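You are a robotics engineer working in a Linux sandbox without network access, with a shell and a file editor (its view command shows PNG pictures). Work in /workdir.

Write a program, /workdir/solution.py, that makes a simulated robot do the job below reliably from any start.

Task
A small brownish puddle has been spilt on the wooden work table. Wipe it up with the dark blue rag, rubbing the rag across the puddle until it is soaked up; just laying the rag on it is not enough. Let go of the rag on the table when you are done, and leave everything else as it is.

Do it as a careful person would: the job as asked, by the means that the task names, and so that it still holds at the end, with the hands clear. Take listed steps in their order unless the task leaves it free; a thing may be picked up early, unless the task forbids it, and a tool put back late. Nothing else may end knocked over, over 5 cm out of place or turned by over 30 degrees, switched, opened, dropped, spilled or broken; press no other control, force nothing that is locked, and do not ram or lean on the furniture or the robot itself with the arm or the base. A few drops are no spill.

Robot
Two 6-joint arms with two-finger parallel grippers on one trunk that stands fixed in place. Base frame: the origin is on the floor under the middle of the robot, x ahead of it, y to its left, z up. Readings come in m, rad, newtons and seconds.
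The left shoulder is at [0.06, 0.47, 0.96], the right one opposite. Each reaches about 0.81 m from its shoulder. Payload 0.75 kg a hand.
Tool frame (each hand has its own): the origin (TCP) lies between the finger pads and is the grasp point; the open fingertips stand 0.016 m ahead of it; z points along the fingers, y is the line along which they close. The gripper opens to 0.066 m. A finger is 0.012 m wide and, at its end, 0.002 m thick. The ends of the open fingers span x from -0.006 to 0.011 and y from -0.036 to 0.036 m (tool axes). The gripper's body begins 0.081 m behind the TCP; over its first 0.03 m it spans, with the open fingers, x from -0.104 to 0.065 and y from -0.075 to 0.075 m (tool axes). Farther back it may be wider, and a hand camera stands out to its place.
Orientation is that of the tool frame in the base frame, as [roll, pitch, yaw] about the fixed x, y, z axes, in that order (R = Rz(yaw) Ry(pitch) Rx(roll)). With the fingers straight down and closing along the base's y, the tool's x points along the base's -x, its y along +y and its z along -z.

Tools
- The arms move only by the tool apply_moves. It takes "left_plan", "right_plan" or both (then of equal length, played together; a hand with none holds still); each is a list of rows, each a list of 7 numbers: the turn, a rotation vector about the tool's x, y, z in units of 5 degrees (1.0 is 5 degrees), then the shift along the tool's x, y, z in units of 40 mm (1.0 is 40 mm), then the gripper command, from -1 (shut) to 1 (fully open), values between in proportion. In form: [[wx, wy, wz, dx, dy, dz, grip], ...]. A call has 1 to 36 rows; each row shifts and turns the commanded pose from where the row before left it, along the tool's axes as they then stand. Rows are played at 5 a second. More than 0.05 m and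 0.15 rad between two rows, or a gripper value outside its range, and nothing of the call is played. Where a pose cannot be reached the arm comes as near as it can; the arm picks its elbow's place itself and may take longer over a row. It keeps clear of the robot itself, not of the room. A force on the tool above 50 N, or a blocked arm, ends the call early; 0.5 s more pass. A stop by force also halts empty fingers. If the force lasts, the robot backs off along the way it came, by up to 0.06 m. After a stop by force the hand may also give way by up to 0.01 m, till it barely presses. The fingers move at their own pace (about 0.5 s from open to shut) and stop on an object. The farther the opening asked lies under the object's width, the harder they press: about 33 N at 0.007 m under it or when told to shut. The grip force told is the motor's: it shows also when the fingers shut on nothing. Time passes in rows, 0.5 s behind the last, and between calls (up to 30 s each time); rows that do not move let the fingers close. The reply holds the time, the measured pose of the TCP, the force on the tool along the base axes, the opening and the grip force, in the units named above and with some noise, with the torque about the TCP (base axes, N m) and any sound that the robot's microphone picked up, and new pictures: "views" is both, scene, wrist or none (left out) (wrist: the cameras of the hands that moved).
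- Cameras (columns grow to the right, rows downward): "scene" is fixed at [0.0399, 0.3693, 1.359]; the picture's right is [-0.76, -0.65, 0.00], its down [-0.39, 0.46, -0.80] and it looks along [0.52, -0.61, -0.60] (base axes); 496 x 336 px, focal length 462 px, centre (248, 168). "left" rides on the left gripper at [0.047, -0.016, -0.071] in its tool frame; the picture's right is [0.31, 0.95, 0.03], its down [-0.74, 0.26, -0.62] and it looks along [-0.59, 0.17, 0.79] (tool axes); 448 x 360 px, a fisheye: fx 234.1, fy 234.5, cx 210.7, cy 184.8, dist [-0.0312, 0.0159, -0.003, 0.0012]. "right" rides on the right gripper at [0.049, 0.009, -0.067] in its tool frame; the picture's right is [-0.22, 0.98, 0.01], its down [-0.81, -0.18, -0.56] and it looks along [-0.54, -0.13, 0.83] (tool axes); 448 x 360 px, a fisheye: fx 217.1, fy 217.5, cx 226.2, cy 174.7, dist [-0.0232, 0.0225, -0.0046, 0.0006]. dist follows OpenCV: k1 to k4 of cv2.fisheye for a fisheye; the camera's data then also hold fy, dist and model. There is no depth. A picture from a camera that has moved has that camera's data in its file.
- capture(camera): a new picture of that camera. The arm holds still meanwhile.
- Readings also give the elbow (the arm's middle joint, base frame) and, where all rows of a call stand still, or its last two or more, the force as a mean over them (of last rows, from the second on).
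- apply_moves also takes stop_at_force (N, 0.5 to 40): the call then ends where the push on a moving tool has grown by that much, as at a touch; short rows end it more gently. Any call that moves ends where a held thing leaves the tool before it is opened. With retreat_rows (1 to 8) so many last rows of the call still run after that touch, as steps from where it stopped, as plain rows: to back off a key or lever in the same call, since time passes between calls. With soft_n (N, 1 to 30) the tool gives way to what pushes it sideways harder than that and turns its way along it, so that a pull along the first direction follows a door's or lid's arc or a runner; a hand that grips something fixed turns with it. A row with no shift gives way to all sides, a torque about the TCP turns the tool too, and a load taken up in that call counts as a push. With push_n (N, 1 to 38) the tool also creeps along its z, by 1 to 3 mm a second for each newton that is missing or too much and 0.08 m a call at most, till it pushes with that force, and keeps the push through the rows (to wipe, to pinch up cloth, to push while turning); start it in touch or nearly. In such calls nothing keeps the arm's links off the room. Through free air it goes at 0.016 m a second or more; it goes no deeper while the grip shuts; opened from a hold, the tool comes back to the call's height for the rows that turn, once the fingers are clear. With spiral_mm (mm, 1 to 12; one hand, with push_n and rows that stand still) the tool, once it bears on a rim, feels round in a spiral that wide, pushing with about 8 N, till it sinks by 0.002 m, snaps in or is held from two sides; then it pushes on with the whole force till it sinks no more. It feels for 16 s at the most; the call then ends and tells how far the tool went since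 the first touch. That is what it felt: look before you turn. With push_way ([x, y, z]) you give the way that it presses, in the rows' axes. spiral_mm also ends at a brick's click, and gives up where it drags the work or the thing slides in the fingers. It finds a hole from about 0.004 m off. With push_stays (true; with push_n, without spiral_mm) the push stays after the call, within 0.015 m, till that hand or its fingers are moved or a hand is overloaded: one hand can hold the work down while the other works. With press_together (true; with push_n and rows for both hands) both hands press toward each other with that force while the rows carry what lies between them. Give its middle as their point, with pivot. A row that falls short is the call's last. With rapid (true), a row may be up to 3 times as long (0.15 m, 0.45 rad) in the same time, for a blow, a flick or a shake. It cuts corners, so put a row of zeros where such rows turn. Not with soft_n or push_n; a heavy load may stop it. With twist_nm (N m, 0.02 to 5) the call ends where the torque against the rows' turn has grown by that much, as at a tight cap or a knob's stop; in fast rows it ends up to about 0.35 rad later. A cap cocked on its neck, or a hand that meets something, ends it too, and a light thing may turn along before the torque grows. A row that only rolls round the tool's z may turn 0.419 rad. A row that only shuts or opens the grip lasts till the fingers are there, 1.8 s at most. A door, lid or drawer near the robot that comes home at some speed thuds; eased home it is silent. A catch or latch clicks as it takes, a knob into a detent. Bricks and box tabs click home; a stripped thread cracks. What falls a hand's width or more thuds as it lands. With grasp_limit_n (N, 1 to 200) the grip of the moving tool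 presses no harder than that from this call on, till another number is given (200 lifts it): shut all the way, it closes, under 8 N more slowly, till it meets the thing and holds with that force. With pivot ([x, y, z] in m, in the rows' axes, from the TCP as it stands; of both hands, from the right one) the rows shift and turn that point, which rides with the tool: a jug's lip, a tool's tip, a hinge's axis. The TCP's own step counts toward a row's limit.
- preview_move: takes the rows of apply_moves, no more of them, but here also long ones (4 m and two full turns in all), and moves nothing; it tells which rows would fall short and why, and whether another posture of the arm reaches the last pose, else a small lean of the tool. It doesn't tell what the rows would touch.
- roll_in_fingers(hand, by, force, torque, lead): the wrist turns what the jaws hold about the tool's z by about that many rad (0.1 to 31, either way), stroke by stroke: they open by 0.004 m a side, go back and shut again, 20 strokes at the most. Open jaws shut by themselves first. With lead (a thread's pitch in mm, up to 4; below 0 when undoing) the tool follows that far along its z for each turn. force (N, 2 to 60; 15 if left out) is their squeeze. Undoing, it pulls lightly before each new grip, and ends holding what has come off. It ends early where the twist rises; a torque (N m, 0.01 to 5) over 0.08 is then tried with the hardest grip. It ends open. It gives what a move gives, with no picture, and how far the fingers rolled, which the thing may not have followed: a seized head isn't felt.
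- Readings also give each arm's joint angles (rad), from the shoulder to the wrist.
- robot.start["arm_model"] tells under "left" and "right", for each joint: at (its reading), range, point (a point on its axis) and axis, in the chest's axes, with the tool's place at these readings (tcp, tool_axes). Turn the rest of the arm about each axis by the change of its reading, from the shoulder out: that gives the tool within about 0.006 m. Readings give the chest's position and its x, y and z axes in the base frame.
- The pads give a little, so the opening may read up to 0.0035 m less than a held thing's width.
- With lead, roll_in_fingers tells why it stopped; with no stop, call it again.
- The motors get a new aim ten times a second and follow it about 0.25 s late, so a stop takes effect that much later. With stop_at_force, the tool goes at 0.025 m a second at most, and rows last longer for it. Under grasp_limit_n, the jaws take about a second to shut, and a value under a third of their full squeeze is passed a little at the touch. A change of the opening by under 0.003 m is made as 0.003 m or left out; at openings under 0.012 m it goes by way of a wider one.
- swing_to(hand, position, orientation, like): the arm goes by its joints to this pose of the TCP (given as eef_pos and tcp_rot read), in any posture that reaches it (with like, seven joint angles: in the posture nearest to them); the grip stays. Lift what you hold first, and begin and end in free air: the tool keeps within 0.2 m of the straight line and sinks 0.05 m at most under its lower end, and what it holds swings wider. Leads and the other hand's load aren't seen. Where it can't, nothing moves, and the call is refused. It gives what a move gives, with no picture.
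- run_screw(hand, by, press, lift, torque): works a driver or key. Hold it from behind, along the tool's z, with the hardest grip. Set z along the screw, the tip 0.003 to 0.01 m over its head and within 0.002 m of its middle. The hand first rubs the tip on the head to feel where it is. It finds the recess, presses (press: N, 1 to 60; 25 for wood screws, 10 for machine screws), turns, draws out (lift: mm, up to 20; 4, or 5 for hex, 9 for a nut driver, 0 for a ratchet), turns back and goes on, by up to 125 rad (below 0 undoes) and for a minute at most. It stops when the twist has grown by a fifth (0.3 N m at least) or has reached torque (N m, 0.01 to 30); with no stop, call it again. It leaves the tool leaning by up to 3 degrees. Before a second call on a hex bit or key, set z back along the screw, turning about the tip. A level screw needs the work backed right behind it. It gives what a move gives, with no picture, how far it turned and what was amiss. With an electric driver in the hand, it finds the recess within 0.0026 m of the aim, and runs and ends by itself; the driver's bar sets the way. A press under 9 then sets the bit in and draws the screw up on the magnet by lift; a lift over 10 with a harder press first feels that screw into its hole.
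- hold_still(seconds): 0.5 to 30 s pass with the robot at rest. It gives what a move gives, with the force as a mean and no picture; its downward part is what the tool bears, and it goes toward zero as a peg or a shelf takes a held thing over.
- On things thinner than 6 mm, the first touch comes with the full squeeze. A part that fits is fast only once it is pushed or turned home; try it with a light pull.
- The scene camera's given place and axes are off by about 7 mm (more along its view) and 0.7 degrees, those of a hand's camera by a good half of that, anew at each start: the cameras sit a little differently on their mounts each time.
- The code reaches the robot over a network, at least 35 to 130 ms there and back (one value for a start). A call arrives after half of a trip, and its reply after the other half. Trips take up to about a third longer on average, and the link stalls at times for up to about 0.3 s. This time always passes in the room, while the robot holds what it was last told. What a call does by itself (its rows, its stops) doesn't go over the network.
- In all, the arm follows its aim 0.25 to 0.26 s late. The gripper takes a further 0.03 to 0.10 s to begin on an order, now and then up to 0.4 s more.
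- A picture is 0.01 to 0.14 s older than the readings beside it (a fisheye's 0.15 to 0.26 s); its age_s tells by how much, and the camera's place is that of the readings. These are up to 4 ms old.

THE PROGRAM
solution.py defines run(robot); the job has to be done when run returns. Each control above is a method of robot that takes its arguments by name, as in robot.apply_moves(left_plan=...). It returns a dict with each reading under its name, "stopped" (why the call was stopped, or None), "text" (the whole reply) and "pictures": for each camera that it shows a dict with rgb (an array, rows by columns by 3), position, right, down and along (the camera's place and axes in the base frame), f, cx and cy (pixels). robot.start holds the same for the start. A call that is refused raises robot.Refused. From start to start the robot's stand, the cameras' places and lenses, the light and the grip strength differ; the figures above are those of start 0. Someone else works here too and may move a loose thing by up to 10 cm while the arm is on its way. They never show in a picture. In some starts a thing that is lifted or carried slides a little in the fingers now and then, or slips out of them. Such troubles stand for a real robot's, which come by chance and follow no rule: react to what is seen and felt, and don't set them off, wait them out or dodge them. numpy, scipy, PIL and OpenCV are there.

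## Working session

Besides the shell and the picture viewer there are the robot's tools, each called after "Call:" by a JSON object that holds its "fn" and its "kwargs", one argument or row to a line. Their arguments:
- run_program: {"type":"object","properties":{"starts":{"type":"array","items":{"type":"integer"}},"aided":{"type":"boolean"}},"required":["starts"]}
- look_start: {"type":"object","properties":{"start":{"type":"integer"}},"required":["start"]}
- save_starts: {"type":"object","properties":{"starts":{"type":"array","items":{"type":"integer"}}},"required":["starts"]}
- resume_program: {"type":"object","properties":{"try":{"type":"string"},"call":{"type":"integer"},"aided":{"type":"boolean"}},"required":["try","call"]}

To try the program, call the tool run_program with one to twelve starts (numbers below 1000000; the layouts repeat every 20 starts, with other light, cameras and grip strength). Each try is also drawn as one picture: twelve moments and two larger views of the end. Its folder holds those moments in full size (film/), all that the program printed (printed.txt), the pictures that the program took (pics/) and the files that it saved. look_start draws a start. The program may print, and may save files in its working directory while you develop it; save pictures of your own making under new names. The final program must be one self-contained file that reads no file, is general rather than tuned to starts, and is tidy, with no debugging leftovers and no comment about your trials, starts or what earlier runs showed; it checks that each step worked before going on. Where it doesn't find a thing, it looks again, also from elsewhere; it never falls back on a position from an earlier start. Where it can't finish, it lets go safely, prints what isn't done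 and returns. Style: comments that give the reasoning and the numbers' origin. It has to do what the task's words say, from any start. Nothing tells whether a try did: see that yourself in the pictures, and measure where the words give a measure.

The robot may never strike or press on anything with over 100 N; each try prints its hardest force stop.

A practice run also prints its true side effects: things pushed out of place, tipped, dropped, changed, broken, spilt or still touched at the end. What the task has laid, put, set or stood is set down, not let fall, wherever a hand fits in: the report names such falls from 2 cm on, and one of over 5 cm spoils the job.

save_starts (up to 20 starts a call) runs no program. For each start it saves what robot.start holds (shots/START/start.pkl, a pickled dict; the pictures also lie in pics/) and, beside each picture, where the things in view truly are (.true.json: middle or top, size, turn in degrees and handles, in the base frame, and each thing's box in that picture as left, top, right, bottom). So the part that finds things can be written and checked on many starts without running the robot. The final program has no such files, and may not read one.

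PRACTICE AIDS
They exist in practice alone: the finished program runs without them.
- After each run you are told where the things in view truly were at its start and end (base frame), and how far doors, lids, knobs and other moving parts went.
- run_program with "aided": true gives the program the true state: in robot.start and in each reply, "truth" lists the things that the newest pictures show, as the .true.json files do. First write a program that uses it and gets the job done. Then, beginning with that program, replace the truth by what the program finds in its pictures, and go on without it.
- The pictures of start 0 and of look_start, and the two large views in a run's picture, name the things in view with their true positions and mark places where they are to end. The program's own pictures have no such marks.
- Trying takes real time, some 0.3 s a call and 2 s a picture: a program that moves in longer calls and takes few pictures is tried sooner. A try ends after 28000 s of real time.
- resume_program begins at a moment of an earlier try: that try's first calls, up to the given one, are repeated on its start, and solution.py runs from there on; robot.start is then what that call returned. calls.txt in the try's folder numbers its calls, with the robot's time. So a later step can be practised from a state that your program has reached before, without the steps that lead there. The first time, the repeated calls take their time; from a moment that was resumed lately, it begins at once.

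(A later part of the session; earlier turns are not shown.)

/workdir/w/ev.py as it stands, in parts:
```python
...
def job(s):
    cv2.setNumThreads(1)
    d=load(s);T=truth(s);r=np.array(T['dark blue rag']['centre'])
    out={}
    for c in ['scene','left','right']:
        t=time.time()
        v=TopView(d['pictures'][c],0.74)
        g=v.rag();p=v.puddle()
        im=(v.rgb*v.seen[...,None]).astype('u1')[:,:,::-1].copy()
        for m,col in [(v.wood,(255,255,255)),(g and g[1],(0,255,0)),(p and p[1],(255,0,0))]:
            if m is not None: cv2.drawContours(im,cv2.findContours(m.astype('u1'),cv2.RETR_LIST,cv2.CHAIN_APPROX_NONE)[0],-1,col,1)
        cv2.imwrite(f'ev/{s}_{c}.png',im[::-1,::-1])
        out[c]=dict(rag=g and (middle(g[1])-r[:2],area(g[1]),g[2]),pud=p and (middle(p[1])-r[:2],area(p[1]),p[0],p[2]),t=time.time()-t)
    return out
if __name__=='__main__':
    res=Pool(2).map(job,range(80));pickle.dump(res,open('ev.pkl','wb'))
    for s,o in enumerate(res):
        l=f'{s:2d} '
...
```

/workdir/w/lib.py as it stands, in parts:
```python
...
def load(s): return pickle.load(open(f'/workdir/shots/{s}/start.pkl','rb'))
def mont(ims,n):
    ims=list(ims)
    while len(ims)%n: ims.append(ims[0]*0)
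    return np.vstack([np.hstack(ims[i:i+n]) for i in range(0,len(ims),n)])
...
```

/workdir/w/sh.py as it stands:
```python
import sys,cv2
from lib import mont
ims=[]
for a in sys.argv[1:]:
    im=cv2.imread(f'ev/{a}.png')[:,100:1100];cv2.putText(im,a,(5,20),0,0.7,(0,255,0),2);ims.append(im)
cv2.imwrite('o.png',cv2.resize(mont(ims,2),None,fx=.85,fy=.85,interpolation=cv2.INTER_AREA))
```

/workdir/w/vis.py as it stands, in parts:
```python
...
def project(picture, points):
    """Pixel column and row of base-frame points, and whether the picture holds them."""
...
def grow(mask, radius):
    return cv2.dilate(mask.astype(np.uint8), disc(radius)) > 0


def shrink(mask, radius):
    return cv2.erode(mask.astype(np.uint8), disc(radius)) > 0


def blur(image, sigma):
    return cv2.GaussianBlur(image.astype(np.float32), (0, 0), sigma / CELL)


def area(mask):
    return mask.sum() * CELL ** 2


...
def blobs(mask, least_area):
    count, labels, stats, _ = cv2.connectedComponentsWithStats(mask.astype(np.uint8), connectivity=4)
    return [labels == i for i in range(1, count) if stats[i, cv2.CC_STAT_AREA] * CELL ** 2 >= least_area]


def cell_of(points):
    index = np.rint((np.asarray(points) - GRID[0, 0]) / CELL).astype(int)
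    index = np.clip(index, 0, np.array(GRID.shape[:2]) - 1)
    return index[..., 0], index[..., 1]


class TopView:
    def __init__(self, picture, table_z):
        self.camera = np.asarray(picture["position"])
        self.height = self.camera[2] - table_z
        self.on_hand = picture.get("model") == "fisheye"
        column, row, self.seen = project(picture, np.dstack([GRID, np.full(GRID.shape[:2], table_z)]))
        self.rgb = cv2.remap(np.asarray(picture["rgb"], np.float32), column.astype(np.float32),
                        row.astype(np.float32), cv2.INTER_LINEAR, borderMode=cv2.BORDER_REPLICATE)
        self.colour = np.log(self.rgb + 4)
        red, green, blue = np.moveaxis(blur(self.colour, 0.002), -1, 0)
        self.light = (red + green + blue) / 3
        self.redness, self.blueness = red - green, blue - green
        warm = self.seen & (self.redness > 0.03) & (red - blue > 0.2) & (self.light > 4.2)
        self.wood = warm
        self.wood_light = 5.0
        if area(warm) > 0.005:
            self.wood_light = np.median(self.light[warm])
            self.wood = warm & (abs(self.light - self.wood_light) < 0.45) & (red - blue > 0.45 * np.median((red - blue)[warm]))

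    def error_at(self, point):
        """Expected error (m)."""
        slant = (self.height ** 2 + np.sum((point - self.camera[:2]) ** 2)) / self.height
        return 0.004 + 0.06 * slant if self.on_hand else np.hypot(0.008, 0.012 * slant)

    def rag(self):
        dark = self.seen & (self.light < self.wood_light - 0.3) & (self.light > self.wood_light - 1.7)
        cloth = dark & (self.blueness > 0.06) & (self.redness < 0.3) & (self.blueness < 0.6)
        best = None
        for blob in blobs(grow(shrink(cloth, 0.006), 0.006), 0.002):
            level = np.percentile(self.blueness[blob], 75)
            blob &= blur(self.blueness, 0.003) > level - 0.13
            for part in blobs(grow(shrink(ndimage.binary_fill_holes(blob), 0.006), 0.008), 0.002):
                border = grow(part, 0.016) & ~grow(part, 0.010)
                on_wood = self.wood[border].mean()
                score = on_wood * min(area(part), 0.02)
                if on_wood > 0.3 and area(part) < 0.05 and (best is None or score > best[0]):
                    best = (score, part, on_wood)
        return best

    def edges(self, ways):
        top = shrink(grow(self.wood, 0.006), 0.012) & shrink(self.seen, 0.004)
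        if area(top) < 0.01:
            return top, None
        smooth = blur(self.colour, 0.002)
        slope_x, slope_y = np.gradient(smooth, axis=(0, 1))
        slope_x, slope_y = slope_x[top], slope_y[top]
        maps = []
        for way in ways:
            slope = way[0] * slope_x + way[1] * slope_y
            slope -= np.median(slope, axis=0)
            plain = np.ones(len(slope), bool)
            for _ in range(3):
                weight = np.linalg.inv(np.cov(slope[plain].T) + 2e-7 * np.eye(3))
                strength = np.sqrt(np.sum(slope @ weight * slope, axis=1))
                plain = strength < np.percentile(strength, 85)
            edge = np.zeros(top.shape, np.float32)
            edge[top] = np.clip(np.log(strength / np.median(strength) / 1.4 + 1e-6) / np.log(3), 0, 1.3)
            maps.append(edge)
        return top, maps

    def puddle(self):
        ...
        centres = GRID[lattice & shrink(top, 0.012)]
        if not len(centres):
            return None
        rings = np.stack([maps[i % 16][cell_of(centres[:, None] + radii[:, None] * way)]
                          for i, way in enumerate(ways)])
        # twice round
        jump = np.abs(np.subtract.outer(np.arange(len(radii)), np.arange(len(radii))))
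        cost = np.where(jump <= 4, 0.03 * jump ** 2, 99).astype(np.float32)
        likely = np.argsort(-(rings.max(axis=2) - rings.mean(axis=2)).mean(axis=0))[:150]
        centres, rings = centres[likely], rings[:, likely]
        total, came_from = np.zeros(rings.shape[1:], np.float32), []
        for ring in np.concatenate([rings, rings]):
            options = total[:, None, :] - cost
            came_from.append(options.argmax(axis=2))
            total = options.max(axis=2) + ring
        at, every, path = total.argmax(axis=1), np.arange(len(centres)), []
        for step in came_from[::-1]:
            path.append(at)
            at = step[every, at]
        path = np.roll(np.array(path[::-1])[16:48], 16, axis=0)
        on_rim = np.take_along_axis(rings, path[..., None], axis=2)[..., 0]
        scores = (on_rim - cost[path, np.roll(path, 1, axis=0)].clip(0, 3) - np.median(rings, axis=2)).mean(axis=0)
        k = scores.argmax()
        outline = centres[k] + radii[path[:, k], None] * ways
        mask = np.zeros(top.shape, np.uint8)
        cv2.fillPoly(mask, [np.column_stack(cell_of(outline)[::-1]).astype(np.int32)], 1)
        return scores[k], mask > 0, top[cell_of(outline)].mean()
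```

View /workdir/w/o.png

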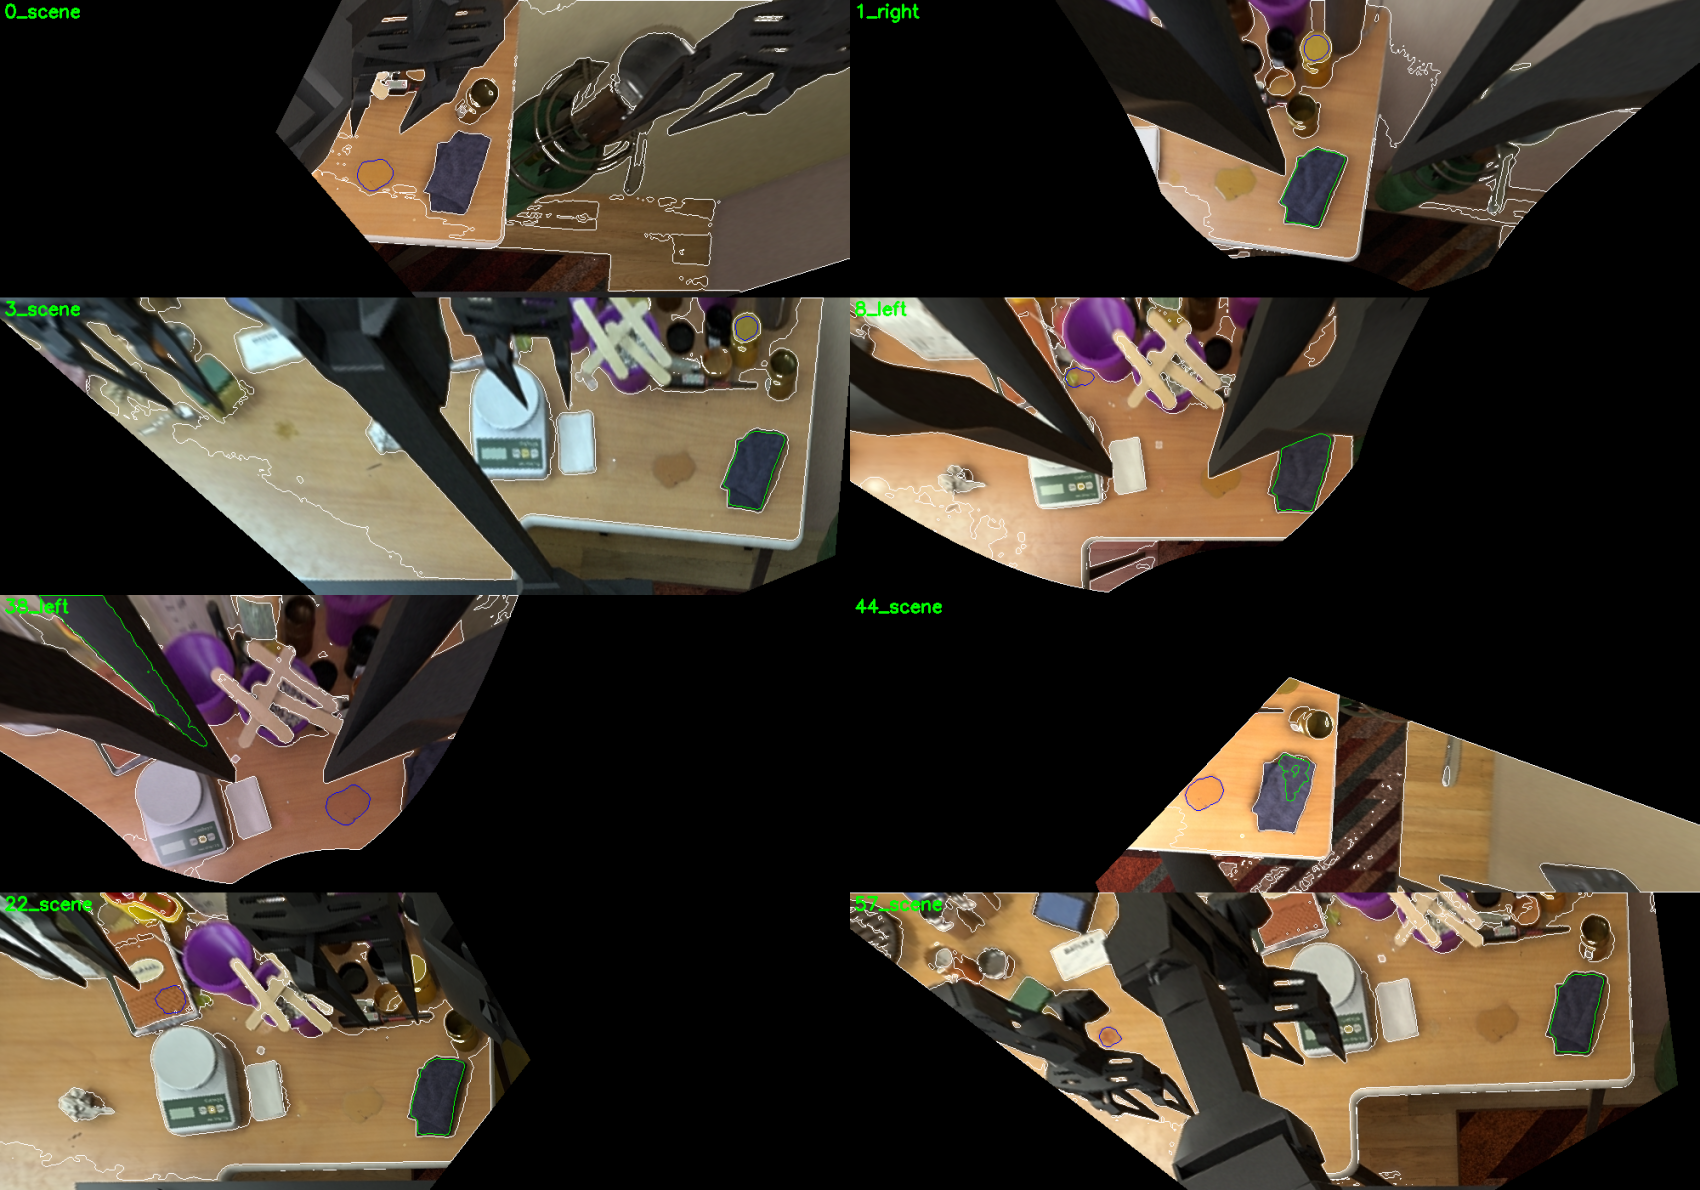

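```bash
cd /workdir/w; python3 - <<'E'
s=open('vis.py').read()
a=s.index("        warm = self.seen"); b=s.index("    def error_at")
s=s[:a]+'''        warm = self.seen & (self.redness > 0.03) & (red - blue > 0.2) & (self.light > 4.2)
        self.wood = warm
        if area(warm) > 0.005:
            self.wood = (warm & (self.light > np.percentile(self.light[warm], 75) - 0.55)
                         & (red - blue > 0.4 * np.median((red - blue)[warm])))

'''+s[b:]
a=s.index("    def rag"); b=s.index("    def edges")
s=s[:a]+'''    def rag(self):
        cloth = (self.seen & (self.light > 3.4) & (self.light < 4.9) & (self.blueness > 0.04)
                 & (self.blueness < 0.55) & (self.redness < 0.3))
        best = None
        for blob in blobs(grow(shrink(cloth, 0.006), 0.006), 0.002):
            level = np.percentile(self.blueness[blob], 80)
            blob &= blur(self.blueness, 0.003) > level - 0.14
            for part in blobs(grow(shrink(ndimage.binary_fill_holes(blob), 0.008), 0.010), 0.002):
                border = grow(part, 0.018) & ~grow(part, 0.012)
                on_wood = (self.wood & (self.light > np.median(self.light[part]) + 0.25))[border].mean()
                score = on_wood * min(area(part), 0.02)
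                if on_wood > 0.4 and level > 0.1 and area(part) < 0.035 and (best is None or score > best[0]):
                    best = (score, part, on_wood)
        return best

'''+s[b:]
s=s.replace("""        likely = np.argsort(-(rings.max(axis=2) - rings.mean(axis=2)).mean(axis=0))[:150]
""","""        rough = np.where(top, np.mean(maps, axis=0), np.where(self.seen, 0.8, 0.4))
        likely = np.argsort(blur(rough, 0.05)[cell_of(centres)] - rings.max(axis=2).mean(axis=0))[:200]
""")
s=s.replace("""        scores = (on_rim - cost[path, np.roll(path, 1, axis=0)].clip(0, 3) - np.median(rings, axis=2)).mean(axis=0)
""","""        around = np.mean([rough[cell_of(centres + (radii[path] + gap)[..., None] * ways[:, None])]
                          for gap in (0.015, 0.025, 0.035, 0.045)], axis=0)
        scores = (on_rim - cost[path, np.roll(path, 1, axis=0)].clip(0, 3) - around).mean(axis=0)
        scores -= 40 * np.clip(0.034 - radii[path].mean(axis=0), 0, None)
""")
open('vis.py','w').write(s)
s=open('ev.py').read()
a=s.index("    for s,o in enumerate(res)")
s=s[:a]+'''    for c in ['scene','left','right']:
        print(c)
        print(' rag none',[s for s,o in enumerate(res) if not o[c]['rag']])
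        print(' rag >4cm',[(s,int(np.linalg.norm(g[0])*1000),int(g[1]*1e4),round(float(g[2]),1)) for s,o in enumerate(res) if (g:=o[c]['rag']) and np.linalg.norm(g[0])>0.04])
        ok=lambda p:np.linalg.norm(p[0]-[-0.01,0.18])<0.07
        P=[(round(float(p[2]),2),s,int(p[1]*1e4),ok(p)) for s,o in enumerate(res) if (p:=o[c]['pud'])]
        print(' ok',sum(p[3] for p in P),[p[:3] for p in sorted(P) if p[3]][:14])
        print(' bad',[p[:3] for p in sorted(P)[::-1] if not p[3]])
    print(sorted((round(float(max((p[2] if ok(p) else -1) for c in o if (p:=o[c]['pud']))),2),s) for s,o in enumerate(res))[:10])
'''
open('ev.py','w').write(s)
E
OMP_NUM_THREADS=1 python3 ev.py
```

```text
scene
 rag none [39]
 rag >4cm []
 ok 72 [(0.37, 48, 47), (0.69, 68, 39), (0.71, 29, 46), (0.71, 64, 47), (0.75, 76, 41), (0.76, 11, 51), (0.79, 78, 58), (0.86, 57, 62), (0.88, 61, 43), (0.89, 56, 55), (0.93, 44, 51), (0.93, 46, 56), (0.96, 77, 67), (0.97, 7, 70)]
 bad [(0.82, 13, 36), (0.74, 24, 48), (0.66, 54, 63), (0.64, 47, 42), (0.62, 53, 43), (0.6, 74, 41), (0.47, 59, 25), (0.47, 39, 25)]
left
 rag none [0, 3, 4, 7, 8, 10, 11, 12, 13, 14, 15, 17, 20, 23, 25, 27, 31, 32, 34, 37, 38, 43, 47, 48, 50, 52, 53, 54, 56, 57, 60, 63, 65, 67, 70, 72, 74, 78]
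 rag >4cm [(5, 80, 44, 0.5), (28, 40, 141, 0.4), (30, 60, 226, 0.5), (36, 44, 133, 0.5), (40, 57, 64, 0.4), (61, 867, 88, 0.5), (66, 52, 62, 0.5), (71, 51, 95, 0.5), (73, 45, 56, 0.5), (77, 564, 103, 0.4)]
 ok 50 [(0.5, 28, 53), (0.77, 60, 45), (0.78, 50, 71), (0.8, 56, 55), (0.82, 22, 59), (0.84, 26, 40), (0.84, 36, 43), (0.84, 48, 53), (0.85, 24, 49), (0.89, 33, 51), (0.9, 20, 59), (0.91, 1, 55), (0.91, 59, 47), (0.93, 30, 70)]
 bad [(0.69, 14, 89), (0.64, 0, 33), (0.63, 40, 43), (0.63, 13, 42), (0.61, 53, 36), (0.61, 8, 42), (0.6, 25, 41), (0.59, 72, 36), (0.58, 57, 90), (0.57, 74, 106), (0.55, 31, 32), (0.53, 47, 13), (0.52, 61, 34), (0.52, 11, 57), (0.51, 67, 14), (0.51, 32, 39), (0.5, 65, 77), (0.49, 17, 33), (0.46, 34, 15), (0.46, 29, 65), (0.45, 63, 57), (0.4, 7, 132), (0.38, 43, 92), (0.35, 4, 63), (0.34, 54, 65), (0.33, 77, 34), (0.33, 37, 75), (0.33, 3, 78), (0.32, 27, 152), (0.32, 23, 137)]
right
 rag none [14, 17, 34, 37, 54, 57, 67, 74, 77]
 rag >4cm [(3, 48, 186, 0.7), (7, 60, 145, 1.0), (8, 58, 85, 0.7), (10, 48, 65, 0.7), (23, 57, 80, 0.6), (27, 59, 150, 0.8), (43, 55, 139, 0.6), (46, 67, 81, 0.7), (47, 109, 85, 0.6), (59, 49, 83, 0.7), (63, 46, 163, 0.6), (73, 42, 86, 0.7)]
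 ok 61 [(0.25, 5, 72), (0.47, 18, 34), (0.58, 46, 52), (0.6, 29, 38), (0.61, 13, 41), (0.65, 41, 41), (0.73, 56, 37), (0.73, 73, 46), (0.76, 30, 53), (0.81, 36, 42), (0.83, 6, 51), (0.83, 20, 56), (0.83, 22, 57), (0.83, 55, 44)]
 bad [(0.76, 28, 46), (0.75, 23, 58), (0.73, 42, 64), (0.71, 43, 60), (0.61, 49, 48), (0.6, 33, 51), (0.6, 27, 41), (0.59, 71, 40), (0.59, 61, 37), (0.59, 11, 39), (0.58, 53, 39), (0.55, 3, 58), (0.54, 54, 32), (0.52, 66, 41), (0.52, 45, 37), (0.51, 63, 63), (0.5, 47, 51), (0.48, 57, 47), (0.41, 58, 40)]
[(-1.0, 47), (-1.0, 53), (-1.0, 54), (0.61, 13), (0.71, 29), (0.76, 11), (0.86, 57), (0.88, 48), (0.88, 61), (0.88, 74)]
```

```bash
cd /workdir/w; python3 sh.py 39_scene 53_scene 47_scene 13_scene 13_left 15_left 61_left 42_right
```

```text
(no output)
```

View /workdir/w/o.png

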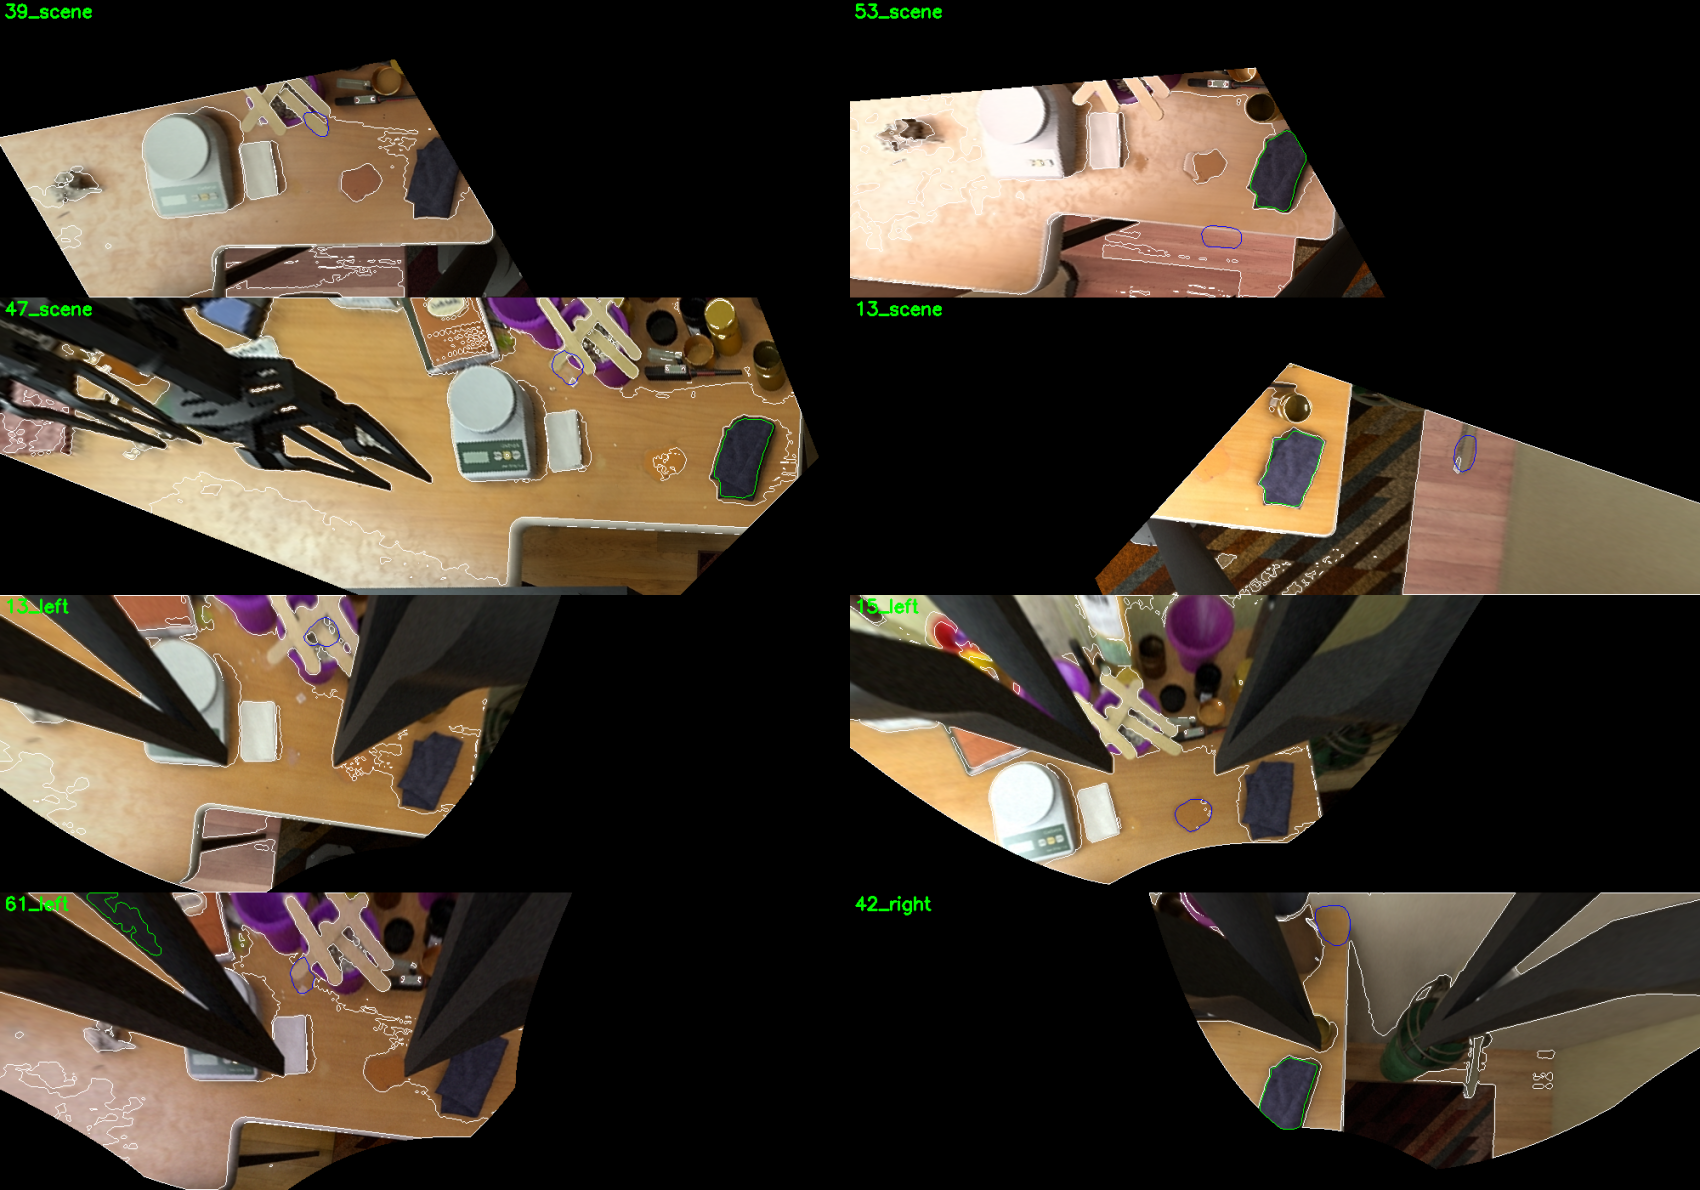

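```bash
cd /workdir/w; cat > fm.py <<'E'
from lib import load,mont
from vis import *
from scipy.spatial.transform import Rotation as Rot
SECT=[(0.019,-0.006,0.008,0.006),(-0.03,-0.018,0.02,0.036),(-0.075,-0.024,0.028,0.05)]
ims=[]
for s in [0,5,13,38,61,47]:
  for h in ['left','right']:
    d=load(s);p=d['pictures'][h];R=Rot.from_euler('xyz',d[h+'_tcp_rot']).as_matrix();im=(255*(p['rgb'][:,:,::-1]/255)**0.6).astype('u1').copy()
    w=d[h+'_gripper_width']/2
    for sg in (-1,1):
        pts=np.array([(x,sg*(w+y),z) for z,x0,x1,t in SECT for x in (x0,x1) for y in (-0.003,t)])
        u,v,_=project(p,pts@R.T+d[h+'_eef_pos'])
        cv2.polylines(im,[cv2.convexHull(np.column_stack([u,v]).astype('i4'))],True,(0,255,0))
    ims.append(im)
cv2.imwrite('o.png',cv2.resize(mont(ims,4),None,fx=.8,fy=.8,interpolation=cv2.INTER_AREA))
E
python3 fm.py
```

```text
(no output)
```

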